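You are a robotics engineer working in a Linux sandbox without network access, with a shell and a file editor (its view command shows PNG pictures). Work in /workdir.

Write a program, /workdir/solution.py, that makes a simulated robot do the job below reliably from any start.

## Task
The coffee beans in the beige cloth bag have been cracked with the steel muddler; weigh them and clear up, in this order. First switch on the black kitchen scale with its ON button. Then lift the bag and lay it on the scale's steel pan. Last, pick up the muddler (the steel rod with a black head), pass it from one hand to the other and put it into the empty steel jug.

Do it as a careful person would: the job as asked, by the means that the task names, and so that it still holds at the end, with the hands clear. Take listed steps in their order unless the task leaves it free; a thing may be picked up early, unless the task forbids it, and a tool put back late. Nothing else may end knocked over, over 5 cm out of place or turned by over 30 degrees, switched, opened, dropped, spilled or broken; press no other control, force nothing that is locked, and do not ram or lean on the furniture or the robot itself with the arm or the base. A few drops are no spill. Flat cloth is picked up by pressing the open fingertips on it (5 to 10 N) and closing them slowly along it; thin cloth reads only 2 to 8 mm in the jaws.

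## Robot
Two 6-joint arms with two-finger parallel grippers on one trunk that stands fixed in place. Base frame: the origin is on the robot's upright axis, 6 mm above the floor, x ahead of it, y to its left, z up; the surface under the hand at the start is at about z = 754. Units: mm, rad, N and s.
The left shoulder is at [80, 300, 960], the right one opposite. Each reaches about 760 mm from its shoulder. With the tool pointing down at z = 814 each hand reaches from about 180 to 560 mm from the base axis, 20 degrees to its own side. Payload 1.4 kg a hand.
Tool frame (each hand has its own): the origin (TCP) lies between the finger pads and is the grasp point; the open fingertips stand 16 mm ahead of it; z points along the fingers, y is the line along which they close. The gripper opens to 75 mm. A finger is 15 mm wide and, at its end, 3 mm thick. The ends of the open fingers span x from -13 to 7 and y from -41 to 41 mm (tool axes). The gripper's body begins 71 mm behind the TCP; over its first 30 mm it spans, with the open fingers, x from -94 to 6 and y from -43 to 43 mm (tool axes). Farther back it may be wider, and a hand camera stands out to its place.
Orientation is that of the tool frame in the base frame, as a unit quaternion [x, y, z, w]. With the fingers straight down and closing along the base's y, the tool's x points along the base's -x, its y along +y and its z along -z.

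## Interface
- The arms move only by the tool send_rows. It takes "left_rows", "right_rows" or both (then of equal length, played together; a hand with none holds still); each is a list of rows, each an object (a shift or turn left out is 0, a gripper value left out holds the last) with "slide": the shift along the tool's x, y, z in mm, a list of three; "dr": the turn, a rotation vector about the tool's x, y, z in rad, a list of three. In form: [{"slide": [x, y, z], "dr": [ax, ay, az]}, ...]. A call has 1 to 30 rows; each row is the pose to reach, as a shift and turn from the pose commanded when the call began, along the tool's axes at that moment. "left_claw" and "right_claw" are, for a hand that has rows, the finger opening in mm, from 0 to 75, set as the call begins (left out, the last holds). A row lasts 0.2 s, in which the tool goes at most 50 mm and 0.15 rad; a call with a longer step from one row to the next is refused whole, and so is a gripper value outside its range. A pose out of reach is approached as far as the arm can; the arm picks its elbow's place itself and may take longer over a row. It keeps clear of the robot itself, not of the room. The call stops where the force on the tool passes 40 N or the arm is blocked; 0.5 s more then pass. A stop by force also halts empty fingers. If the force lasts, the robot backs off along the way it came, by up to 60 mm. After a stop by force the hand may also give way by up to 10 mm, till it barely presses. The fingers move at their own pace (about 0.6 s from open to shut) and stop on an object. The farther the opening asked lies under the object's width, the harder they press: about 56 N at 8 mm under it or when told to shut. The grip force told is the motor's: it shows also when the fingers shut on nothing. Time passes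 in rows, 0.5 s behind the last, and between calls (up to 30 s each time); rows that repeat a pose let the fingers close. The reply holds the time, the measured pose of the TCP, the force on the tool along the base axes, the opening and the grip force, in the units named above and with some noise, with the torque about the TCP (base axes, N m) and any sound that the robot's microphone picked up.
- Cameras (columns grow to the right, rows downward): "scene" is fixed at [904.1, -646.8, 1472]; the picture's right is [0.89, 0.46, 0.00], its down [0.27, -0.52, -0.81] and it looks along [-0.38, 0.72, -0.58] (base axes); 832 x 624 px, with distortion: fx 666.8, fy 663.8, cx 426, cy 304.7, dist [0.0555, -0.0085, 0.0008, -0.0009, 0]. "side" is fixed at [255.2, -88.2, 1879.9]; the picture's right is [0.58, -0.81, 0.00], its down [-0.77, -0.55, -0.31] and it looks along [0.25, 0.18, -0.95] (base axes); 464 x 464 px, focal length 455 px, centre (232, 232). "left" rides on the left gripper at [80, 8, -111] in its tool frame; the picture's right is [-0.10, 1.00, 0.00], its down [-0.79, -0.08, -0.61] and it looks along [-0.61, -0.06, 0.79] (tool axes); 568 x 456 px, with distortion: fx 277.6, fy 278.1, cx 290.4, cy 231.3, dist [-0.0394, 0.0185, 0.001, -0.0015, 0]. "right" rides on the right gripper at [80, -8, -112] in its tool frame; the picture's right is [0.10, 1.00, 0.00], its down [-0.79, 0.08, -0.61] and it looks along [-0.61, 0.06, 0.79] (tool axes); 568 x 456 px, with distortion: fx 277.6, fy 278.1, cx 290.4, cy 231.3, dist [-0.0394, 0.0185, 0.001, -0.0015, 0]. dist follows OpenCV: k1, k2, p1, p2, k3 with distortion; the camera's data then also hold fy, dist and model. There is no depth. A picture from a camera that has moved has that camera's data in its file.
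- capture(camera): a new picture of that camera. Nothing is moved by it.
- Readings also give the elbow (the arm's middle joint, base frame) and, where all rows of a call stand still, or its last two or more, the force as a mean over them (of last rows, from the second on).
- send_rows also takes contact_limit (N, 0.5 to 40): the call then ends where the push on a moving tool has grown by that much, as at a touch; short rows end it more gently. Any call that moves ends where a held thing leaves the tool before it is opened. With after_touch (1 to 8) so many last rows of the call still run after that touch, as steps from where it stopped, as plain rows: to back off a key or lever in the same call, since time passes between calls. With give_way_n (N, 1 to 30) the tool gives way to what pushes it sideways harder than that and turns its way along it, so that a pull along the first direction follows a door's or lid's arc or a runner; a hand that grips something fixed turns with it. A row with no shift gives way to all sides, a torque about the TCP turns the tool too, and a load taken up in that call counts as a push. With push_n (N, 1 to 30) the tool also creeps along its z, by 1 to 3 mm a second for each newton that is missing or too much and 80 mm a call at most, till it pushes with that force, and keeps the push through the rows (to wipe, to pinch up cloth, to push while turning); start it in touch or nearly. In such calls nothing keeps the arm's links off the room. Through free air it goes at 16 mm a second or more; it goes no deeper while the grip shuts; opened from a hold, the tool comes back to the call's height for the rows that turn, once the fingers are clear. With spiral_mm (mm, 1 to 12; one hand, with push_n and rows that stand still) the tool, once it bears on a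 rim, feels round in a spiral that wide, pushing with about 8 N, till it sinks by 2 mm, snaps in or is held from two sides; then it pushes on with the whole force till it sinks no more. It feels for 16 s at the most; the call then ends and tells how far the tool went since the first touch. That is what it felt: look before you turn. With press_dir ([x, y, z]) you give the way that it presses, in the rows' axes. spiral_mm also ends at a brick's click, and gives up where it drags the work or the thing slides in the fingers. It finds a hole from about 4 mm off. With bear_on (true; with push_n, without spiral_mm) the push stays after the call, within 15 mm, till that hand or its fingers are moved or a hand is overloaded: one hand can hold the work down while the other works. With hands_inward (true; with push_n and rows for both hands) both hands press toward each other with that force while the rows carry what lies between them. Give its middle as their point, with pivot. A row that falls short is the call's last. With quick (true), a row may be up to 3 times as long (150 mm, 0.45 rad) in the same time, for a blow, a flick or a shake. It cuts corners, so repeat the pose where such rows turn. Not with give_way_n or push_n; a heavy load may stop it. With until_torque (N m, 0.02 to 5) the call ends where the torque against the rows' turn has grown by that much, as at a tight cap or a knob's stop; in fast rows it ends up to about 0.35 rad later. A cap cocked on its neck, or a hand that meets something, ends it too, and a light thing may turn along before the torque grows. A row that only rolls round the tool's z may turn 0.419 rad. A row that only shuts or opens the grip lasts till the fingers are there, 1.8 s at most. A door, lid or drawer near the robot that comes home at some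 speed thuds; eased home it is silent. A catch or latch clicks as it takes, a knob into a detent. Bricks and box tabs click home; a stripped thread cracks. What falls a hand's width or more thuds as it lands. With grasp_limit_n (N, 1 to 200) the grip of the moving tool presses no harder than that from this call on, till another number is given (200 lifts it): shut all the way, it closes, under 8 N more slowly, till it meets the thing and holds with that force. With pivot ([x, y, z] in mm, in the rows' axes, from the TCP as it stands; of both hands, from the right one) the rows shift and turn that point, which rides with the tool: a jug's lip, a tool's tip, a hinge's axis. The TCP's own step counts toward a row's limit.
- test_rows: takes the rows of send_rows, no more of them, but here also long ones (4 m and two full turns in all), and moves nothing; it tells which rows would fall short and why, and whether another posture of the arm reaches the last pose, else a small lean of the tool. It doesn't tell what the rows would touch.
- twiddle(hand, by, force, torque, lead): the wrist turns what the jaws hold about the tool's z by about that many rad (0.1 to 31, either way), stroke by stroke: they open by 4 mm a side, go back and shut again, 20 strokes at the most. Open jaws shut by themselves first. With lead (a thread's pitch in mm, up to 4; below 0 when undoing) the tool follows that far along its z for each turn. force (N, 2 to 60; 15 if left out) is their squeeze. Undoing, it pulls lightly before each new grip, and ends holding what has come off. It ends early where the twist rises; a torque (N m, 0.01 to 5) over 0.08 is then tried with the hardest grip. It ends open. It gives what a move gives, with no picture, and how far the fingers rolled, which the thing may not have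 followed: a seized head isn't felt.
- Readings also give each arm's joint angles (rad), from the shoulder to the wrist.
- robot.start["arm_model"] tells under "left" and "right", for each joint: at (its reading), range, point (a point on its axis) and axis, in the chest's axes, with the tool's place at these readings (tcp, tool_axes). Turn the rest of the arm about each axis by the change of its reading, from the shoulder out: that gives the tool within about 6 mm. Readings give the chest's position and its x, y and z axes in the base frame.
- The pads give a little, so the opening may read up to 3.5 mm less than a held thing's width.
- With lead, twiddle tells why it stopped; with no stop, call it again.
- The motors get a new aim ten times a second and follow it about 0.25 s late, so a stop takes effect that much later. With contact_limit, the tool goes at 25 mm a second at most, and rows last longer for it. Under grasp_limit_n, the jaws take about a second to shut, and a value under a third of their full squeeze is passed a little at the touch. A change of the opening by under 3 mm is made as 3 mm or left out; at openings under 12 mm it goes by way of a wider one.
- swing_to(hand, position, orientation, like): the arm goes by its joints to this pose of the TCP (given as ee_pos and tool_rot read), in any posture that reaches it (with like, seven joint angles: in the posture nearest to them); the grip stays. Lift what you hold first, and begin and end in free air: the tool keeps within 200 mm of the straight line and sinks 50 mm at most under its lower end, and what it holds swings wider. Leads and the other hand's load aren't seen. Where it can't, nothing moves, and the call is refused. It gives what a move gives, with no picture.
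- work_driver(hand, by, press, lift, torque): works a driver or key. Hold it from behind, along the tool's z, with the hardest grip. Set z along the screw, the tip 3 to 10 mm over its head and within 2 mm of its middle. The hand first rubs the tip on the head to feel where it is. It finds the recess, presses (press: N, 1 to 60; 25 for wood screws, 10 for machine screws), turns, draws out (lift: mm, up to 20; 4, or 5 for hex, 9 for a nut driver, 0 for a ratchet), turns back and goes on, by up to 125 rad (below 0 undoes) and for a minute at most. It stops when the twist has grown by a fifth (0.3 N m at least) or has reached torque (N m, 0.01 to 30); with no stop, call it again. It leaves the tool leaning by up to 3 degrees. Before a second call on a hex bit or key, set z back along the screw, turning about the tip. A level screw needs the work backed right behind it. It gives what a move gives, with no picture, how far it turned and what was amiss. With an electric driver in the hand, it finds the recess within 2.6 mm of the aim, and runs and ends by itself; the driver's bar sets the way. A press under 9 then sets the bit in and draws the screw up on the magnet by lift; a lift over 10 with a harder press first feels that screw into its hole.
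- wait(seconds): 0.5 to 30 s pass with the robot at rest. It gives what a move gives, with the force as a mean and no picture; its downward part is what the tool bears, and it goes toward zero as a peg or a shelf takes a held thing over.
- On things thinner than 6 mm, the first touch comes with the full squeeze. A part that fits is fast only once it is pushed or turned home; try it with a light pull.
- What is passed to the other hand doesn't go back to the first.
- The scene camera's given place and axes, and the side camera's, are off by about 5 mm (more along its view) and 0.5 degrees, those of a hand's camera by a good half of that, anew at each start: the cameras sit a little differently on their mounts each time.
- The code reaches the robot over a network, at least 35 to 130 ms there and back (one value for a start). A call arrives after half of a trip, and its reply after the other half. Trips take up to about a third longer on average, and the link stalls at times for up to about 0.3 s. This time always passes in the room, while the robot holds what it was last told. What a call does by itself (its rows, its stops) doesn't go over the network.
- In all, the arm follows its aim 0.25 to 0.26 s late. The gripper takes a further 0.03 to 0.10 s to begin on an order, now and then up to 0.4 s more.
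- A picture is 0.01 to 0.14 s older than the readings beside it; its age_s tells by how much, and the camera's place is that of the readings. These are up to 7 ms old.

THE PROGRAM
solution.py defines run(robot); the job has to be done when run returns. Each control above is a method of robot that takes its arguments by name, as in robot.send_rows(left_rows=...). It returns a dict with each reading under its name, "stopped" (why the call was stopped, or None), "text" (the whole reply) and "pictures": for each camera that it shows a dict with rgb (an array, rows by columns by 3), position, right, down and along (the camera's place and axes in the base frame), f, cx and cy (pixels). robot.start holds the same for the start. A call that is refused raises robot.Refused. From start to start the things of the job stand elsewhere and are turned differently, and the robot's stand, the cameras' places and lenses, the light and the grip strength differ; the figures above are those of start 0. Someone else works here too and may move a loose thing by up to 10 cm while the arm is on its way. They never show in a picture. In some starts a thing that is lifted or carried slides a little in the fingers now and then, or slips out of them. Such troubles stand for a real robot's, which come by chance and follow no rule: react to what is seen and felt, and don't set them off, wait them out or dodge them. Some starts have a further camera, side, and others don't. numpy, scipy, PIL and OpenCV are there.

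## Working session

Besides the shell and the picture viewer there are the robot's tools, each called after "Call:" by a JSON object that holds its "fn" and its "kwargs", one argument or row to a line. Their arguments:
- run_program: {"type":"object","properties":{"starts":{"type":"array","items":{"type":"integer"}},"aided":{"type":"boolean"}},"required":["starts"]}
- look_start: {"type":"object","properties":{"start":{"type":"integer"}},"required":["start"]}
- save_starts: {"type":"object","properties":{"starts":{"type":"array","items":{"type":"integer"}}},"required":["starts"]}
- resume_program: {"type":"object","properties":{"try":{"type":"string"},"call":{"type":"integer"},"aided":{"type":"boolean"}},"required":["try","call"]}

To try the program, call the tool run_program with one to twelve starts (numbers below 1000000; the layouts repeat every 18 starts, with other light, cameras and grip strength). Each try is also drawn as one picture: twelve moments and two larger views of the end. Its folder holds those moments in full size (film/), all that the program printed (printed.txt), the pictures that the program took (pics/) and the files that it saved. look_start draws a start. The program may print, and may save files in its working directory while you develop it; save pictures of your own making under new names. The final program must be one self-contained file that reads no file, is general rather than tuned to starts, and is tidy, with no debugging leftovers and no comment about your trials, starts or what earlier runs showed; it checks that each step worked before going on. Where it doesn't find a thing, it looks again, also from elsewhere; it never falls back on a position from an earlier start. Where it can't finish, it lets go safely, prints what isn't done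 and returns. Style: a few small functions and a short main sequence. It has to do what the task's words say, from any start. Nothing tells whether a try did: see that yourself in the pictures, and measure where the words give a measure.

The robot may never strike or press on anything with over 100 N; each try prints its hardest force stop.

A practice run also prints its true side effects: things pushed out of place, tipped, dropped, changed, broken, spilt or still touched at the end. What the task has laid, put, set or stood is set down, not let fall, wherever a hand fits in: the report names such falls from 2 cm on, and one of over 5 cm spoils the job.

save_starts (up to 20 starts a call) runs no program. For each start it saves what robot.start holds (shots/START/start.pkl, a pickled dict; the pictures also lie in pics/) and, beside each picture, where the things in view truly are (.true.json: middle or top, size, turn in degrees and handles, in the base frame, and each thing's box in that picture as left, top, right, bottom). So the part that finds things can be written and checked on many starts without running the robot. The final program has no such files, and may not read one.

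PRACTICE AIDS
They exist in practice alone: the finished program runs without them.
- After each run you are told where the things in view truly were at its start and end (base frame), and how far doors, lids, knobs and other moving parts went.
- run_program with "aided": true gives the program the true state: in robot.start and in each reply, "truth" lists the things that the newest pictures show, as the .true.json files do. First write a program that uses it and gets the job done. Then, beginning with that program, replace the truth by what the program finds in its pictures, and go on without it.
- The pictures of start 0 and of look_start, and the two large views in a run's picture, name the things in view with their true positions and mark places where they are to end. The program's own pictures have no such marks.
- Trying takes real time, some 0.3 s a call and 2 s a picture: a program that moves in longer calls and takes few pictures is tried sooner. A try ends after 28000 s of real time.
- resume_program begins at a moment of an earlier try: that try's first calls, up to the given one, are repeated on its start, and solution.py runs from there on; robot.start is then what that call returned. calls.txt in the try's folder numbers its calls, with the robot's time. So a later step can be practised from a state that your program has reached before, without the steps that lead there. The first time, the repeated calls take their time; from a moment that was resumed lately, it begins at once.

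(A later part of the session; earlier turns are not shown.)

```bash
cd /workdir/dev; cat p7_steps.py
```

```text
# ---------------------------------------------------------------- the scale

def get_bearings(rig):
    locate(rig, "scale")
    for arm in rig.arms.values():
        calibrate(arm)
        park(arm)
    for camera in rig.fixed:
        fit_scale(rig, rig.look(camera))
    for name in ("jug", "muddler", "bag"):
        locate(rig, name)


def calibrate(arm):
    """Learn how an arm's readings are off, by looking at the scale from four very different postures."""
    good, points = 0, posts("scale", arm.rig.found["scale"])[:, :3]
    for _ in range(9):
        good += fit_scale(arm.rig, look_at(arm, points, 330))
        arm.stale.append(arm.command)
        if good == 4:
            arm.stale.clear()
            return
    raise Trouble(f"the {arm.name} camera does not make out the scale")


def display_lit(rig, view):
    points = place(standing(*rig.found["scale"]), np.stack(grid(range(-116, -100), range(-20, 21), [18]), -1))
    if behind_bar(where(view.frame())[None], points) > 0.1:
        view = look_at(best_eye(rig.arms.values(), points - [20, 0, 0]) or view.arm, points - [20, 0, 0])
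    field, digits = np.percentile(sample(view.tone(GREY, 0.5), view.pixels([points])), [50, 97])
    note('display', digits - field); record('display', 'scale', view, 0, [0])  # dev
    if np.isnan(field):
        raise Trouble("the display is out of sight")
    return digits - field > 0.2


def button_plans(arm, scale):
    button = where(scale @ shift(*ON_BUTTON) @ shift(z=PAN_HEIGHT))
    aside, dip, roll = grid(np.linspace(-0.9, 0.9, 7), np.linspace(0.9, 2.3, 15), np.linspace(-1.5, 1.5, 7))
    tools = by_fingertips(shift(*button) @ pointing(bearing(arm, button) + aside, dip, roll))
    cost = 3 * (dip - 1.45)**2 + 0.2 * aside**2 + 0.1 * roll**2
    return weigh_plans(arm, [shift(z=up) @ tools for up in (110, 30, 4, 0)], cost, ignore=["scale"],
                       touching=slice(4))


def switch_on(rig):
    """Press ON, a little harder each time, till the display is lit."""
    arm = min(rig.arms.values(), key=lambda arm: button_plans(arm, standing(*rig.found["scale"]))[1].min())
    arm.grip(0)
    while not display_lit(rig, locate(rig, "scale", arm)):
        if not rig.presses:
            raise Trouble("the display stays dark")
        stages = approach(arm, "scale", button_plans)
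        come_down(arm, "scale", stages, rig.presses[0])
        del rig.presses[0]
        rise(arm, stages)


# ---------------------------------------------------------------- the bag

BAG_PINCH, BAG_MIDDLE = np.array([-6, 14, 18]), np.array([-2, 26, 0])


def pinch_plans(arm, bag):
    middle = where(bag @ shift(*BAG_PINCH))
    short, aside, dip = grid(np.arange(0, 60, 3), np.linspace(-0.6, 0.6, 9), np.radians(np.arange(26, 95, 2)))
    ahead = shift(*middle) @ turn(Z, bearing(arm, middle))
    stages = [by_fingertips(ahead @ shift(-short - back, 0, up) @ pointing(aside, dip))
              for up, back in ((150, 40), (90, 15), (45, 0), (10, 0), (-5, 0))]
    cost = (short / 25)**2 + aside**2 + 4 * (dip - 1.1)**2
    return weigh_plans(arm, stages, cost, room=15, touching=slice(8))


def laying_plans(arm, scale):
    spin, tilt = grid(np.radians(np.arange(0, 360, 5)), np.radians(np.arange(0, 45, 3)))
    level = scale @ shift(z=PAN_HEIGHT + 1) @ turn(Z, spin) @ shift(*-BAG_MIDDLE) @ np.linalg.inv(arm.held)
    tools = level @ shift(*FINGERTIP) @ turn(Y, tilt) @ shift(*-FINGERTIP)
    return weigh_plans(arm, [shift(z=up) @ tools for up in (130, 75, 30, 0)], (tilt / 0.3)**2, room=12,
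                       ignore=["scale"])


def beyond_fingertips(arm):
    """The log colour that the hand's camera sees where a pinched cloth hangs."""
    view, (y, ahead) = arm.rig.look(arm.name), np.meshgrid(np.arange(-20, 21), np.arange(3, 12))
    note('beyond', np.nanmedian(sample(view.image, view.pixels(FINGERTIP + np.stack([ahead, y, ahead], -1), arm.mount)), (0, 1)))
    return np.nanmedian(sample(view.image, view.pixels(FINGERTIP + np.stack([ahead, y, ahead], -1), arm.mount)), (0, 1))


def pinch_bag(arm):
    rig, bag = arm.rig, arm.rig.found["bag"]
    arm.grip(75)
    stages = approach(arm, "bag", pinch_plans)
    come_down(arm, "bag", stages, 9)
    rig.sketches["bag"] = crumpled_bag(rig.cloth)
    arm.grip(0)
    note('pinch', place(np.linalg.inv(standing(*bag)) @ arm.tool(), [FINGERTIP]), arm.read('finger_gap'))
    bag[Z] = place(arm.tool(), [FINGERTIP])[0, Z] - BAG_PINCH[Z]
    arm.hold("bag", standing(*bag))
    rig.origin = place(arm.tool(), arm.load[:, :3]).mean(0)
    rise(arm, stages)
    if arm.read("finger_gap") < 0.5 and length(beyond_fingertips(arm) @ HUES - rig.cloth) > 0.28:
        arm.follow(*stages, pace=0.3)
        arm.release()
        arm.grip(75)
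        rise(arm, stages)
        raise Trouble("the bag did not come up")


def lay_bag(arm):
    """Lay the bag on the pan, and knead it off a fingertip where it has caught on one."""
    stages = approach(arm, "scale", laying_plans)
    held = beyond_fingertips(arm)
    come_down(arm, "scale", stages, 4)
    arm.release()
    for _ in range(3):
        arm.grip(40)
        arm.grip(72)
        rise(arm, stages[1:])
        change = beyond_fingertips(arm) - held
        if length(change @ HUES) > 0.06 or abs(change.mean()) > 0.25:
            break
        arm.follow(stages[-1], arm.leaning(stages[-1], 8), pace=0.25)
    rise(arm, stages)


def bag_on_pan(rig):
    view = locate(rig, "bag", rig.bag_arm)
    if rig.cloth is None:
        rig.cloth = cloth_hue(view, rig.found["bag"])
    note('off pan', where(np.linalg.inv(standing(*rig.found["bag"]) @ shift(*BAG_MIDDLE)) @ standing(*rig.found["scale"])))
    return length((where(standing(*rig.found["bag"]) @ shift(*BAG_MIDDLE)) - rig.found["scale"][:3])[:2]) < 40


def weigh_bag(rig):
    arm = rig.bag_arm = rig.bag_arm or min(rig.arms.values(), key=lambda arm: reach(arm, rig.found["bag"]))
    if not arm.carrying:
        if bag_on_pan(rig):
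            return
        pinch_bag(arm)
    lay_bag(arm)
    if not bag_on_pan(rig):
        raise Trouble("the bag lies off the middle of the pan")


# ---------------------------------------------------------------- the muddler

def rod_grips(places):
    """Grips from above on the lying muddler: how far from its head, at what dip, and the tool's frame in its own."""
    along, flip, dip = grid(places, [0, np.pi], np.radians(np.arange(40, 121, 5)))
    return along, dip, by_fingertips(shift(along, 0, 1) @ pointing(flip, dip))


def weigh_grips(arm, tools, cost):
    return weigh_plans(arm, [shift(z=up) @ tools for up in (120, 40, 5, 0)], cost, room=15, ignore=["muddler", "arm"],
                       touching=slice(4))


def picking_plans(arm, muddler):
    """Grips near one end that leave the other free, for the other hand or, once it has been passed, for the jug."""
    passed = arm is arm.rig.taker
    along, dip, grips = rod_grips([150, 170] if passed else np.arange(35, 81, 5))
    if passed:
        jug, holds = standing(*arm.rig.found["jug"]), np.linalg.inv(grips) @ shift(z=12.5)
        cost = np.array([jug_plans(arm, jug, held)[1].min() for held in holds])
    else:
        x, _, z = np.moveaxis(place(grips, BODY[:, :3]), -1, 0)
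        free = (np.hypot(np.maximum(175 - x, 0), z - 12) - BODY[:, 3]).min(1)
        cost = ((along - 72) / 25)**2 + (np.maximum(60 - free, 0) / 20)**2
    return weigh_grips(arm, muddler @ grips, cost + 2 * (dip - 1.35)**2)


def drawing_plans(arm, muddler, way):
    """Grips that are good both where the muddler lies and so far on along its length."""
    along, dip, grips = rod_grips(np.arange(45, 166, 10))
    cost = weigh_grips(arm, muddler @ shift(way) @ grips, ((along - 105) / 50)**2 + 2 * (dip - 1.45)**2)[1]
    return weigh_grips(arm, muddler @ grips, cost)


def lifting_plans(arm):
    """Ways up that, where need be, first draw the load out from under the crossbar."""
    way, far = grid(np.radians(np.arange(0, 360, 30)), np.array([0, 25, 50, 75, 100]))
    stages = np.array([shift(far * np.cos(way), far * np.sin(way), up) @ arm.tool() for up in (3, 35, 75, 120)])
    return arm.solve(stages, slack=0.1), weigh_plans(arm, stages[1:], far / 100, room=20)[1]


def end_grip(slant):
    """The tool's frame in the muddler's, gripping the free end at a slant to the rod."""
    return shift(172) @ turn(Y, -np.pi / 2 - slant) @ shift(z=-3)


def jug_plans(arm, jug, held=None):
    """Ways into the jug for the muddler as it is held or, when planning ahead, as it would be."""
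    held, ignore = (arm.held, []) if held is None else (held, ["arm"])
    circle = np.radians(np.arange(0, 360, 20))
    way, lean, spin = grid(circle, np.radians([8, 14, 20]), circle)
    tools = [jug @ turn(Z, way) @ shift(out * np.tan(lean), 0, up) @ turn(Y, -np.pi / 2 - lean) @ turn(X, spin)
             @ np.linalg.inv(held) for up, out in ((165, 0), (135, 0), (95, 0), (20, 48), (8, 55))]
    return weigh_plans(arm, tools, ((lean - 0.26) / 0.15)**2, ignore=ignore, touching=slice(16, -4))


def grips_rod(arm):
    return 15 < arm.read("finger_gap") < 30


def grasp_muddler(arm, plans):
    arm.grip(65)
    stages = approach(arm, "muddler", plans)
    come_down(arm, "muddler", stages, 1)
    arm.grip(0)
    if not grips_rod(arm):
        arm.grip(65)
        rise(arm, stages)
        raise Trouble("the muddler is not between the fingers")
    arm.hold("muddler", standing(*arm.rig.found["muddler"]) @ shift(z=12.5))
    arm.rig.origin = place(arm.tool(), arm.load[:, :3]).mean(0)
    note('pick', arm.held[:3], arm.read('finger_gap'))


def draw_muddler(arm, way):
    """Carry the muddler a little way along its length, just clear of the table, and let go of it there."""
    grasp_muddler(arm, lambda arm, muddler: drawing_plans(arm, muddler, way))
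    moves = shift(way * np.array([0, 1, 1, 1, 1]), 0, [3, 3, 0, 40, 120])
    stages = arm.solve(arm.tool() @ arm.held @ moves @ np.linalg.inv(arm.held), slack=0.1)
    arm.follow(*stages[:2], arm.leaning(stages[2], 2), pace=0.2)
    arm.release()
    arm.grip(65)
    arm.follow(*stages[3:], pace=0.3)


def pick_muddler(rig):
    """Pick it up with the hand that is worse placed for the jug, unless it has been passed over already."""
    locate(rig, "muddler")
    arm = rig.taker or min(rig.arms.values(),
                           key=lambda arm: reach(arm, rig.found["muddler"]) - reach(arm, rig.found["jug"]))
    locate(rig, "jug", rig.taker or rig.other(arm))
    while not arm.carrying:
        locate(rig, "muddler", arm)
        muddler = standing(*rig.found["muddler"])
        costs = {way: picking_plans(arm, muddler @ shift(way))[1].min() + abs(way) / 35 for way in (0, -70, 70)}
        note('ways', *costs.values())
        way = min(costs, key=costs.get)
        if way:
            draw_muddler(arm, way)
        else:
            grasp_muddler(arm, picking_plans)
    arm.follow(*cheapest(*lifting_plans(arm)), pace=0.3)
    return arm


def plan_meeting(giver, taker, backs):
    """The giver's posture for the hand-over, and the taker's grip in the muddler's frame."""
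    rig, jug = giver.rig, standing(*giver.rig.found["jug"])
    slant = min(np.radians([15, 30, 45, 60]),
                key=lambda slant: jug_plans(taker, jug, np.linalg.inv(end_grip(slant)))[1].min() + slant)
    x, y, up, heading, dip, roll = grid([300, 370, 440, 510], [-140, -70, 0, 70, 140], [130, 180, 230],
                                        np.linspace(-0.4, 1.8, 7) * taker.side, np.linspace(-0.2, 1.3, 6),
                                        np.linspace(-1.5, 1.5, 7))
    offers = shift(x, y, rig.table + up) @ pointing(heading, dip, roll)
    rods = offers @ giver.held
    cost = 2 * (1 - rods[:, Z, X]) + up / 150 + (length((where(offers) - rig.explored.mean(0)[:3])[:, :2]) / 200)**2
    (offering,), cost = weigh_plans(giver, [offers], cost, room=40, ignore=["arm"])
    index, spin = grid(np.argsort(cost)[:1500], np.radians([-130, -110, -90, -70, -50, 50, 70, 90, 110, 130]))
    grips = turn(X, spin) @ end_grip(slant)
    taking, cost = weigh_plans(taker, [rods[index] @ grips @ back for back in backs],
                               cost[index] + 3 * np.cos(spin)**2, room=35, ignore=["arm"])
    best = np.argsort(cost)[:1500]
    (given, radii), (taken, others) = giver.balls(offering[index[best]], 60), taker.balls(taking[-1, best], 60)
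    apart = length(given[:, :, None] - taken[:, None]) - radii[:, None] - others
    apart = np.delete(apart, 16 + np.arange(len(giver.load)), 1).min((1, 2))
    cost = np.nan_to_num(cost[best] + (np.maximum(20 - apart, 0) / 10)**2, nan=np.inf, posinf=np.inf)
    if not np.isfinite(cost.min()):
        raise Trouble("the hands cannot meet")
    choice = best[np.argmin(cost)]
    note('meet', slant, spin[choice], cost.min(), apart[np.argmin(cost)], where(offers[index[choice]]), rods[index[choice], 2, 0])
    return offering[index[choice]], grips[choice]


def hand_over(giver):
    rig, taker, backs = giver.rig, giver.rig.other(giver), shift(z=[-90, -45, 0])
    offering, grip = plan_meeting(giver, taker, backs)
    park(taker)
    travel(giver, offering)
    giver.settle(offering, within=4)
    taker.grip(62)
    travel(taker, taker.solve(giver.frames(offering)[-1] @ giver.held @ grip @ backs[0], slack=0.1))
    pivot = sight_rod(giver, rig.look(taker.name))
    record('offer', 'muddler', rig.look(taker.name), 0, giver.tool() @ giver.held)  # dev
    stages = taker.solve(giver.tool() @ giver.held @ grip @ backs, slack=0.1)
    if abs(pivot) > 0.12 or np.isnan(stages).any():
        raise Trouble("the muddler has turned in the fingers")
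    taker.settle(stages[0])
    taker.follow(*stages[1:], pace=0.3)
    taker.settle(stages[-1])
    taker.grip(0)
    if not grips_rod(taker):
        taker.grip(62)
        rise(taker, stages)
        set_down(giver)
        raise Trouble("the other hand missed the muddler")
    taker.hold("muddler", giver.tool() @ giver.held)
    note('take', taker.held[:3], taker.read('finger_gap'))
    rig.taker = taker
    giver.release()
    giver.grip(60)
    back_off(giver, 60)
    park(giver)


def back_off(arm, distance):
    """Draw the open hand back along its fingers, as far of the way as the arm can."""
    way = arm.solve(arm.tool() @ shift(z=-np.linspace(0, distance, 9)[1:]), slack=0.1)
    way = way[np.isfinite(way).all(1)]
    if len(way) < 8: note('back off short', len(way))  # dev
    arm.follow(arm.command, *way)


def watch_rod(arm):
    """Have the other hand's camera look from the side at how the muddler hangs over the jug. Returns that view."""
    other, tool = arm.rig.other(arm), arm.tool()
    if not grips_rod(arm):
        raise Trouble(f"the {arm.release()} is no longer in the hand")
    across = tool[:3, Y] * np.sign(tool[:3, Y] @ ([400, 300 * other.side, 1000] - where(tool)))
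    points = np.vstack([place(tool, arm.load[:-1, :3]), outline(SKETCHES["jug"], arm.rig.found["jug"])[::8]])
    view = look_at(other, points, 320, unit(across + [0, 0, 0.6]))
    sight_rod(arm, view)
    return view


def stands_in_jug(before, after, jug):
    """Whether two pictures from one place differ by about a rod's width just over the jug's rim."""
    sideways = unit(np.cross(where(before.frame()) - jug, [0, 0, 1]))
    points = [[jug + aside * sideways + [0, 0, up] for aside in range(-60, 60)] for up in range(120, 146)]
    old, new = (sample(cv2.GaussianBlur(view.image, (0, 0), 1), view.pixels(points)) for view in (before, after))
    record('filled', 'jug', after, 0, jug)  # dev
    note('stands', np.median((length(new - old) > 0.2).sum(1)))
    return np.median((length(new - old) > 0.2).sum(1)) > 8


def put_away(rig):
    arm = next((arm for arm in rig.arms.values() if arm.carrying), None) or pick_muddler(rig)
    if not rig.taker:
        hand_over(arm)
    arm = rig.taker
    approach(arm, "jug", jug_plans)
    empty = watch_rod(arm)
    stages = approach(arm, "jug", jug_plans)
    record('over', 'muddler', rig.look(arm.name), 0, arm.tool() @ arm.held)  # dev
    come_down(arm, "jug", stages, 3)
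    record('bottom', 'muddler', rig.look(arm.name), 0, arm.tool() @ arm.held)  # dev
    note('depth', where(arm.tool() @ arm.held)[Z] - rig.table)
    if where(arm.tool() @ arm.held)[Z] - rig.table > 60:
        rise(arm, stages)
        locate(rig, "jug", arm)
        raise Trouble("the muddler did not go into the jug")
    arm.follow(arm.joints(), pace=0.3)
    arm.release()
    arm.grip(65)
    back_off(arm, 80)
    rig.found["filled jug"] = rig.found["jug"]
    park(arm)
    if not stands_in_jug(empty, rig.look(empty.name), rig.found["jug"][:3]):
        raise Trouble("the muddler is not to be seen in the jug")


# ---------------------------------------------------------------- the job

def set_down(arm):
    """Lay what the hand carries back where it was picked up, as flat as the hand can."""
    aside, dip, roll = grid(np.linspace(-1.2, 1.2, 13), np.linspace(0.2, 2, 19), np.linspace(-1.5, 1.5, 13))
    tools = pointing(bearing(arm, arm.rig.origin) + aside, dip, roll) @ shift(*-arm.load[:, :3].mean(0))
    droop = -place(tools, arm.load[:, :3])[..., Z].min(1)
    stages = [shift(*arm.rig.origin) @ shift(z=droop + up) @ tools for up in (120, 40, 12)]
    stages = cheapest(*weigh_plans(arm, stages, droop / 10, room=10))
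    park(arm.rig.other(arm))
    travel(arm, stages[0])
    arm.follow(*stages[1:], arm.leaning(stages[-1], 2), pace=0.2)
    arm.release()
    arm.grip(60)
    rise(arm, stages)


def attempt(step, subject, tries):
    for _ in range(tries):
        try:
            step(subject)
            return True
        except Trouble as trouble:
            print(f"{step.__name__}: {trouble}")
            note('TROUBLE', str(trouble))
    return False


def run(robot):
    rig = Rig(robot)
    steps = [(get_bearings, "find the things"), (switch_on, "switch the scale on"),
             (weigh_bag, "lay the bag on the pan"), (put_away, "pass the muddler over and put it into the jug")]
    while steps and attempt(steps[0][0], rig, 7):
        del steps[0]
    for arm in rig.arms.values():
        if arm.carrying:
            attempt(set_down, arm, 2)
        attempt(park, arm, 2)
    print("Not done: " + "; ".join(text for _, text in steps) if steps else "Done.")
```

```bash
cd /workdir/dev; cat p3_fit.py p4_find.py; cat mock.py; cat h11.py; cat final.py; cat ed.py; cat mk.sh; cat x10.py
```

```text
# ---------------------------------------------------------------- seeing

GREY = (1 / 3, 1 / 3, 1 / 3)


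def rim(x, y, z, half_x, half_y, corner, count):
    """Edge marks round a rounded rectangle that is brighter than its surroundings.

    A mark is a point, the way to its bright side and the way along its edge."""
    marks = []
    for quarter, signs in enumerate(((1, 1), (-1, 1), (-1, -1), (1, -1))):
        inner = np.array([half_x - corner, half_y - corner, 0])
        for angle in (quarter + np.array([0.125, 0.375, 0.625, 0.875])) * np.pi / 2 if corner else []:
            out = np.array([np.cos(angle), np.sin(angle), 0])
            marks.append((inner * [*signs, 0] + corner * out, out))
        out = np.round([np.cos(quarter * np.pi / 2), np.sin(quarter * np.pi / 2), 0])
        for part in (np.arange(count) + 0.5) / max(count, 1) * 2 - 1:
            marks.append((out * [half_x, half_y, 0] + part * inner * np.cross([0, 0, 1], out), out))
    return np.array([(point + [x, y, z], -out, np.cross([0, 0, 1], out)) for point, out in marks])


ON_BUTTON = np.array([-108.2, 48, -4.8])
SCALE_MARKS = np.vstack([rim(0, 0, 0, 74.9, 72.8, 26.5, 8), rim(-108.2, 0, -6, 10.6, 23.6, 0, 4),
                         rim(*ON_BUTTON, 8.6, 8.6, 8.6, 0), rim(*ON_BUTTON * [1, -1, 1], 8.6, 8.6, 8.6, 0)])


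def standing(x, y, z, heading):
    return shift(x, y, z) @ turn(Z, heading)


def marks_in_picture(view, marks, camera):
    """Pixels of marks, given the camera's frame among them, and the way across each edge."""
    pixels, bright, along = (view.pixels(marks[:, 0] + step, camera) for step in (0, marks[:, 1], marks[:, 2]))
    across = unit((along - pixels)[:, ::-1] * [1, -1])
    return pixels, across * np.sign((across * (bright - pixels)).sum(1))[:, None]


def fit_edges(view, model, mean, doubt, mix=GREY):
    """Fit a model's edges to a picture, starting from a belief about its parameters.

    model(parameters) gives the edge marks and the camera's frame among them.
    Returns the new belief and the share of the marks that lie on an edge."""
    values, axes = np.linalg.eigh(doubt)
    root = axes * np.sqrt(np.maximum(values, 0))

    def linear(offset):
        pixels, across = marks_in_picture(view, *model(mean + root @ offset))
        moved = [model(mean + root @ offset + column * 0.01) for column in root.T]
        slopes = [(view.pixels(marks[:, 0], camera) - pixels) / 0.01 for marks, camera in moved]
        return pixels, across, np.array(slopes)

    def steps(image, pixels, across, width):
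        return np.nan_to_num(sample(image, pixels + across * width) - sample(image, pixels - across * width))

    random, offset = np.random.default_rng(0), np.zeros(len(mean))
    for spread, blur in ((1.2, 3.0), (0.4, 2.0), (0.15, 1.2)):
        pixels, across, slopes = linear(offset)
        trials = random.normal(size=(8000, len(mean))) * spread * random.uniform(0.2, 1, (8000, 1))
        contrast = steps(view.tone(mix, blur), pixels + np.tensordot(trials, slopes, 1), across, blur)
        offset = offset + trials[np.tanh(contrast / 0.3).sum(1).argmax()]
    image = view.tone(mix, 0.7)
    for reach in (6, 4, 2.5, 2):
        pixels, across, slopes = linear(offset)
        slopes, search = (slopes * across).sum(-1), np.arange(-reach, reach + 0.1, 0.25)
        contrast = steps(np.exp(image), pixels + search[:, None, None] * across, across, 0.7)
        best = contrast.argmax(0)
        seen = (best > 0) & (best < len(search) - 1) & (contrast.max(0) > 8)
        wanted, miss = search[best] + offset @ slopes, search[best]
        for _ in range(6):
            weight = seen / (1 + (miss / (reach / 5))**2) / 0.6**2
            information = np.eye(len(mean)) + slopes * weight @ slopes.T
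            offset = np.linalg.solve(information, slopes * weight @ wanted)
            miss = wanted - offset @ slopes
    share = np.mean(seen & (np.abs(miss) < 1))
    return mean + root @ offset, root @ np.linalg.solve(information, root.T), share, length(offset)


def fit_scale(rig, view, guess=None):
    """Fit the scale in a picture, afresh if there is a new guess at its pose.

    That tells where it is, and how the camera and its arm are off."""
    def model(errors):
        return SCALE_MARKS, np.linalg.inv(standing(*errors[SLOTS["scale"]])) @ view.frame(errors)

    def forget(slots, values, spreads):
        errors[slots], doubt[slots], doubt[:, slots] = values, 0, 0
        doubt[slots, slots] = np.square(spreads)

    errors, doubt = rig.errors.copy(), rig.doubt.copy()
    if guess is not None:
        forget(np.r_[SLOTS["scale"]][[0, 1, 3]], guess[[0, 1, 3]], [15, 15, 0.08])
    errors, doubt, share, surprise = fit_edges(view, model, errors, doubt)
    note('fit', view.name, share, surprise)
    if share < 0.5 or surprise > 6:
        return False
    forget(np.r_[SLOTS["jitter"]], 0, JITTER)
    rig.errors, rig.doubt = errors, doubt
    rig.found["scale"] = errors[SLOTS["scale"]] - [0, 0, PAN_HEIGHT, 0]
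    return True




RED, BLUE, CYAN, COOLNESS, REDNESS = (1, 0, 0), (0, 0, 1), (0, 0.5, 0.5), (-1, 0, 1), (1, -1, 0)
HUES = np.float32([(1, -1, 0), (0, 1, -1)]).T


def more(step):
    return lambda difference: difference / step


def less(step):
    return more(-step)


def unlike(step):
    return lambda difference: np.abs(difference) / step


def alike(step):
    return lambda difference: 2 - np.abs(difference) / step


def arc(radius, start, end):
    angles = np.radians(np.linspace(start, end, 17))
    return (radius * np.c_[np.cos(angles), np.sin(angles)]).tolist()


# A sketch is a list of strokes: a line seen from above, its height over the thing's foot, the colour mix to
# look at, the offsets to its left to compare with, and how the line should differ from what lies there.
STEEL_HALF = [([(120, 0), (160, 0)], 14, CYAN, [-24, 24], more(0.5)),
              ([(160, 0), (200, 0)], 14, CYAN, [-24, 24], more(0.5)),
              ([(120, 0), (200, 0)], 14, COOLNESS, [-24, 24], more(0.2)),
              ([(200, -4), (200, 4)], 14, CYAN, [-28, -45], more(0.4)),
              ([(130, 26), (235, 26), (235, -26), (130, -26)], 8, CYAN, [18], alike(0.12)),
              ([(130, 26), (235, 26), (235, -26), (130, -26)], 8, COOLNESS, [18], alike(0.05)),
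              ([(130, 26), (235, 26)], 8, REDNESS, [-52, -70], alike(0.03))]
SKETCHES = {
    "scale": [([(-50, -60), (55, -62), (62, 55), (-50, 60)], 24, BLUE, [-28], more(0.5)),
              ([(-86, -55), (-86, 55)], 18, RED, [-25], less(0.9)),
              ([(-85, -67), (-126, -64), (-126, 64), (-85, 67)], 18, RED, [28], less(0.2)),
              ([(-55, -50), (55, -50), (55, 50), (-55, 50)], 24, BLUE, [70], alike(0.15)),
              ([(-108, -16), (-108, 16)], 18, BLUE, [-20, 20], more(0.25))],
    "muddler": [*STEEL_HALF,
                ([(75, 0), (120, 0)], 14, CYAN, [-20, 20], more(0.45)),
                ([(33, 0), (75, 0)], 14, CYAN, [-20, 20], more(0.45)),
                ([(8, 0), (20, 0)], 14, COOLNESS, [-21, 21], more(0.2)),
                ([(8, 0), (20, 0)], 14, RED, [-21, 21], less(0.1)),
                ([(18, -6), (18, 6)], 20, RED, [-17], less(0.7)),
                ([(60, 21), (200, 21)], 8, CYAN, [-42, 16], alike(0.14))],
    "shaft": [*STEEL_HALF,
              ([(75, 0), (120, 0)], 14, CYAN, [-20, 20], more(0.45)),
              ([(203, -6), (203, 6)], 18, CYAN, [-13], more(0.8))],
    "jug": [(arc(26, -160, 160), 111, COOLNESS, [-19], more(0.15)),
            ([(-44, -3)] + arc(35, -135, -15), 111, BLUE, [-5, 4], more(0.22)),
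            (arc(35, 15, 135) + [(-44, 3)], 111, BLUE, [-5, 4], more(0.22)),
            ([(44, 0), (58, 0)], 98, BLUE, [-16, 16], more(0.5))],
    "bag": [([(12, 76), (19, 45), (22, 0), (20, -22), (14, -38)], 17, GREY, [-9, 9], less(0.15)),
            ([(-18, 66), (-30, 45), (-44, 20), (-54, 2)], 15, GREY, [-8, 8], less(0.12)),
            ([(22, 81), (35, 62), (48, 44)], 17, GREY, [-7, 7], less(0.12)),
            ([(-30, 73), (-60, 56), (-75, 15), (-72, -20), (-50, -55), (-15, -68)], 3, GREY, [-8, 8], less(0.08)),
            ([(0, 120), (-25, 132), (-60, 135)], 0, BLUE, [-30, 30], more(0.4))],
}


def cloth_hue(view, pose):
    patch = place(standing(*pose), np.stack(grid(range(-25, 25), range(-25, 25), [15]), -1))
    return np.nanmedian(sample(view.image @ HUES, view.pixels([patch])), (0, 1))


def crumpled_bag(hue):
    """A sketch of the bag that holds when its creases have changed: a pouch of this hue, and the pale tail."""
    def cloth(image):
        return np.maximum(1 - length(cv2.blur(np.nan_to_num(image) @ HUES, (5, 5)) - hue) / 0.11, 0)

    return [(arc(48, 140, 215), 12, cloth, [-36], more(0.5)),
            (arc(52, 215, 290), 12, cloth, [-36], more(0.5)),
            ([(48, -35), (48, 45)], 12, cloth, [-36], more(0.5)),
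            (arc(22, 150, 400), 15, cloth, [-85], more(0.5)),
            ([(8, 118), (-22, 130), (-62, 128)], 10, BLUE, [-32, 105], more(0.5))]


def pairs(line, offsets):
    """Points along a line, each with a point to its side."""
    line = np.array(line, float)
    way = np.r_[0, np.cumsum(length(np.diff(line, axis=0)))]
    stops = np.linspace(1, way[-1] - 1, int(np.clip(way[-1] / 9, 2, 10)))
    ahead, behind = (np.stack([np.interp(stops + step, way, axis) for axis in line.T], -1) for step in (1, -1))
    points, left = (ahead + behind) / 2, unit(ahead - behind)[:, ::-1] * [-1, 1]
    return np.vstack([np.stack([points, points + offset * left], 1) for offset in offsets])


def likeness(view, sketch, middle, span, step, headings):
    """How well (1 at best) a sketch fits, for each heading and each place of a level grid round a middle."""
    count, faults = 2 * int(span / step) + 1, 0
    for line, height, mix, offsets, test in sketch:
        points = pairs(line, offsets)
        border = int(length(points).max() / step) + 2
        ticks = (np.arange(count + 2 * border) - border - count // 2) * step
        ground = np.stack(np.meshgrid(ticks, ticks, [0.0], indexing="ij"), -1)[:, :, 0] + middle
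        tone = sample(view.tone(mix, 0.5), view.pixels(ground + [0, 0, height]))
        tone = cv2.GaussianBlur(tone, (0, 0), min(np.abs(offsets).min() / 4, 3) / step)
        scores = np.zeros((len(headings), count, count), np.float32)
        for score, heading in zip(scores, headings):
            for (i, j), (k, m) in np.round(points @ turn(Z, heading)[:2, :2].T / step).astype(int) + border:
                difference = tone[i:i + count, j:j + count] - tone[k:k + count, m:m + count]
                score += cv2.patchNaNs(test(difference)).clip(-1, 1)
        faults = faults + (1 - scores / len(points))**2 / len(sketch)
        if 'PARTS' in globals(): PARTS.append(scores / len(points))  # dev
    return 1 - np.sqrt(faults), ground[border:-border, border:-border]


def pinpoint(view, sketch, pose):
    """The score and the middle of the well-fitting poses near a rough one."""
    headings = pose[3] + np.linspace(-15, 15, 11) / size(sketch)
    scores, places = likeness(view, sketch, pose[:3], 12, 1.5, headings)
    weights = np.exp((scores - scores.max()) / 0.02)
    weights /= weights.sum()
    return scores.max(), np.r_[np.tensordot(weights.sum(0), places, 2), weights.sum((1, 2)) @ headings]


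def size(sketch):
    return max(length(np.array(stroke[0])).max() for stroke in sketch)


def spot(view, sketch, middle, span):
    """The few poses (x, y, z, heading) round a middle at which a sketch fits best, with their scores."""
    headings = np.linspace(0, 2 * np.pi, int(size(sketch) / 2), endpoint=False)
    scores, places = likeness(view, sketch, middle, span, 2.1 + size(sketch) * span / 60000, headings)
    best = []
    for _ in range(4):
        k, i, j = np.unravel_index(scores.argmax(), scores.shape)
        best.append(pinpoint(view, sketch, np.r_[places[i, j], headings[k]]))
        scores[:, length(places - places[i, j]) < 30] = -1
    return sorted(best, key=lambda fit: -fit[0])
"""kinematic dry run of the whole program: mock.py first last [verbose] [jitter mm]"""
import off
from off import *
from multiprocessing import Pool
import copy
cv2.setNumThreads(1)
class Mock:
    class Refused(Exception): pass
    def __init__(s,d): s.start=d; s.state={k:v for k,v in d.items() if k!='pictures'}; s.rows=0; s.gap=0
    def send_rows(s,**k):
        s.state=dict(s.state)
        for n in SIDES:
            if n+'_rows' not in k: continue
            T=frame_of(s.state[n+'_ee_pos'],Rotation.from_quat(s.state[n+'_tool_rot']).as_matrix()); P=np.eye(4)
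            for r in k[n+'_rows']:
                N=nudge(np.r_[r['slide'],r['dr']]); D=np.linalg.inv(P)@N; P=N; s.rows+=1
                assert length(where(D))<=50 and Rotation.from_matrix(D[:3,:3]).magnitude()<=.15,'step'
            T=T@N; s.state[n+'_ee_pos']=where(T); s.state[n+'_tool_rot']=Rotation.from_matrix(T[:3,:3]).as_quat()
            if n+'_claw' in k: s.state[n+'_finger_gap']=max(k[n+'_claw'],s.gap)
        return dict(s.state,stopped=None,text='')
class V:
    def __init__(s,n): s.name=n
def one(s):
    d,T=shot(s%36); P=true_poses(T); m=Mock(d); out=[]; rng=np.random.default_rng(s); costs=[]
    if JIT: 
        n=rng.choice(list(P)); a=rng.uniform(0,7); P[n][:2]+=JIT*np.array([np.cos(a),np.sin(a)]); out.append(n+' %d'%np.degrees(a))
    def note(*a):
        if a[0]=='plan': costs.append(a[1])
        if VERB or a[0] in('travel','back off short','ways'): out.append(' '.join(str(np.round(x,1)) if not isinstance(x,str) else x for x in a))
    def locate(rig,name,arm=None):
        if name=='scale': rig.errors[SLOTS['scale']]=P['scale']+[0,0,24,0]
        if name=='muddler' and len(rig.presses)<4: m.gap=22
        pose=rig.found.get(name,P[name]); arms=[arm] if arm else rig.arms.values()
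        v=off.look_at(min(arms,key=lambda a:off.reach(a,pose)),off.outline(rig.sketches[name],pose)); rig.found[name]=pose.copy(); rig.explored=np.vstack([rig.explored,off.posts(name,pose)]); return v
    off.note=note; off.record=lambda *a:None; off.locate=locate; off.fit_scale=lambda *a:True; off.Rig.look=lambda r,n:V(n); off.display_lit=lambda rig,v:len(rig.presses)<4
    off.print=lambda *a:out.append('!! '+' '.join(map(str,a)))
    for k,v in PATCH.items(): setattr(off,k,v)
    t=time.time(); off.run(m)
    return '%2d %ds rows %d costs %s '%(s,time.time()-t,m.rows,np.round(costs[12:],1))+('\n' if VERB else '; ').join(out)
def sight(arm,view):
    o=arm.rig.arms[view.name]; v=where(o.tool()@o.mount)-place(arm.tool()@arm.held,[[90,0,0]])[0]; off.print('view d%d face%d el%d'%(length(v),np.degrees(np.arcsin(abs(unit(v)@arm.tool()[:3,1]))),np.degrees(np.arcsin(unit(v)[2])))); return 0
PATCH=dict(sight_rod=sight,check_in_place=lambda *a:None,cloth_hue=lambda *a:np.array([.2,.2]),beyond_fingertips=lambda a:np.array([4.4,4.2,4.]) if a.carrying else np.ones(3),stands_in_jug=lambda a:[off.look_at(a,a.rig.found['jug'][:3]+[(x,y,200) for x,y in arc(75,0,360)]) for y in(-60,60)])
VERB=len(sys.argv)>3 and sys.argv[3]=='1'; JIT=float(sys.argv[4]) if len(sys.argv)>4 else 0
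with Pool(2) as p:
    for l in p.imap(one,range(int(sys.argv[1]),int(sys.argv[2]))): print(l,flush=True)
"""the laid bag with the display, for each run"""
from off import *
from collections import defaultdict
G=defaultdict(list)
for r in records(sys.argv[1]): G[r['run']].append(r)
ims=[]
for k,R in sorted(G.items(),key=lambda x:int(x[0][9:])%18):
    t=true_poses(shot(int(k[9:])%18)[1])['scale']; F=standing(*t)
    B=[r for r in R if r['tag']=='measure' and r['name']=='bag'][-1]; c=place(np.linalg.inv(F),[B['truth']['cloth bag']['centre']])[0]
    if length(c[:2])>150: continue
    def q(r):
        v=rview(r); P=place(F,[(-108+a,b,18) for a in(-12,12) for b in(-25,25)]); u=v.pixels(P)
        ok=np.isfinite(sample(v.image,u[None])).all() and not behind_bar(where(v.frame())[None],P)[0]
        return ok*cv2.contourArea(np.float32(u[[0,1,3,2]]))
    D=max([r for r in R if r['call']>=B['call']],key=q)
    a=plan(rview(B),F@shift(-10,0,24),135,135,2); b=plan(rview(D),F@shift(-108,0,18),12,33.75,.5)
    ims.append(label(label(np.vstack([a,b]),'%s L%d'%(k[9:],int(k[9:])%18)),'%d %d %d'%tuple(c),130))
save(tile(ims,11))
"""builds the final solution.py"""
import glob,re,py_compile
L=''.join(open(f).read() for f in sorted(glob.glob('/workdir/dev/p[0-9]_*.py'))).split('\n')
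L=[l for l in L if not l.endswith('# dev') and not l.strip().startswith('note(')]
s=re.sub(r'\n{4,}','\n\n\n','\n'.join(L)).rstrip()+'\n'
assert 'note(' not in s and 'record(' not in s
open('/workdir/solution.py','w').write(s); py_compile.compile('/workdir/solution.py',doraise=True)
print(len(s.split('\n')),'lines; long:',[i+1 for i,l in enumerate(s.split('\n')) if len(l)>120])
def sub(f,*pairs):
    s=open(f).read()
    for a,b in zip(pairs[::2],pairs[1::2]):
        assert a in s,(f,a[:60]); s=s.replace(a,b)
    open(f,'w').write(s)
def fun(f,name,text):
    """replace a top-level function"""
    import re
    s=open(f).read(); m=re.search(r'^def %s\(.*?(?=\n\n\n|\n?\Z)'%name,s,re.S|re.M); assert m,name
    open(f,'w').write(s[:m.start()]+text.strip('\n')+s[m.end():] if text else s[:m.start()]+s[m.end()+3:])
#!/bin/bash
# usage: mk.sh [exp.py]  -> solution.py (development build: parts + experiment + logging)
cd /workdir/dev
cat p[0-9]_*.py "$@" devtail.py > ../solution.py
python3 -m py_compile ../solution.py


_approach, _done, _picking, _hand_over = approach, set(), picking_plans, hand_over
def approach(arm, name, plans):
    rig = arm.rig; key = (name, bool(arm.carrying))
    if key not in _done:
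        _done.add(key); rng = np.random.default_rng(int(abs(rig.errors[3]) * 1e6) + len(_done)); old = rig.found[name].copy()
        for _ in range(30):
            a, d = rng.uniform(0, 6.28), rng.uniform(35, 100)
            rig.found[name] = old + [d * np.cos(a), d * np.sin(a), 0, 0]
            if plans(arm, standing(*rig.found[name]))[1].min() < 3: break
        else: rig.found[name] = old
        note('OFFSET', name, old - rig.found[name])
    return _approach(arm, name, plans)
def picking_plans(arm, muddler):
    j, c = _picking(arm, muddler)
    if 'drawn' not in _done and ('muddler', False) in _done and length(where(muddler) - arm.rig.found['muddler'][:3]) < 1:
        _done.add('drawn'); c = c + 10
    return j, c
def hand_over(giver):
    _hand_over(giver)
    if int(abs(giver.rig.errors[3]) * 1e6) % 2:
        set_down(giver.rig.taker); raise Trouble('test')
```

```bash
cd /workdir; cat dev/devtail.py
```

```text
# ---- development only
import pickle as _pickle, traceback as _tb
_notes = open('notes.txt', 'w'); _records = []; _spy = []
def note(*a):
    print(len(_spy[0].log) - 1, *[np.round(np.array(x, float), 2).tolist() if isinstance(x, (np.ndarray, float, np.floating)) else x for x in a], file=_notes, flush=True)
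def record(tag, name, view, score, pose):
    rig = view.rig
    _records.append(dict(tag=tag, name=name, cam=view.name, picture=view.picture, frame=view.frame(), mask=np.packbits(np.isnan(view.image[..., 0])), score=score, pose=np.array(pose), table=rig.table,
                         truth={k: dict(v) for k, v in _spy[0].truth.items()}, call=len(_spy[0].log) - 1, found={k: v.copy() for k, v in rig.found.items()},
                         tools={n: a.tool() for n, a in rig.arms.items()}, held={n: a.held for n, a in rig.arms.items()}, errors=rig.errors.copy()))
    if score: note(tag, name, view.name, float(score), np.array(pose))
class Spy:
    def __init__(s, robot): s.r = robot; s.start = robot.start; s.Refused = robot.Refused; s.log = [('start', {}, robot.start)]; s.truth = {}; s.see(robot.start)
    def see(s, d):
        for t in d.get('truth', []) or []: s.truth[t['name']] = dict(t, call=len(s.log) - 1)
    def __getattr__(s, n):
        def f(**k):
            d = getattr(s.r, n)(**k); s.log.append((n, k, d)); s.see(d); return d
        return f
_run = run
def run(robot):
    spy = Spy(robot); _spy[:] = [spy]
    try: _run(spy)
    except Exception: print(_tb.format_exc()[-500:])
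    finally: _pickle.dump((spy.log, _records), open('log.pkl', 'wb'))
```

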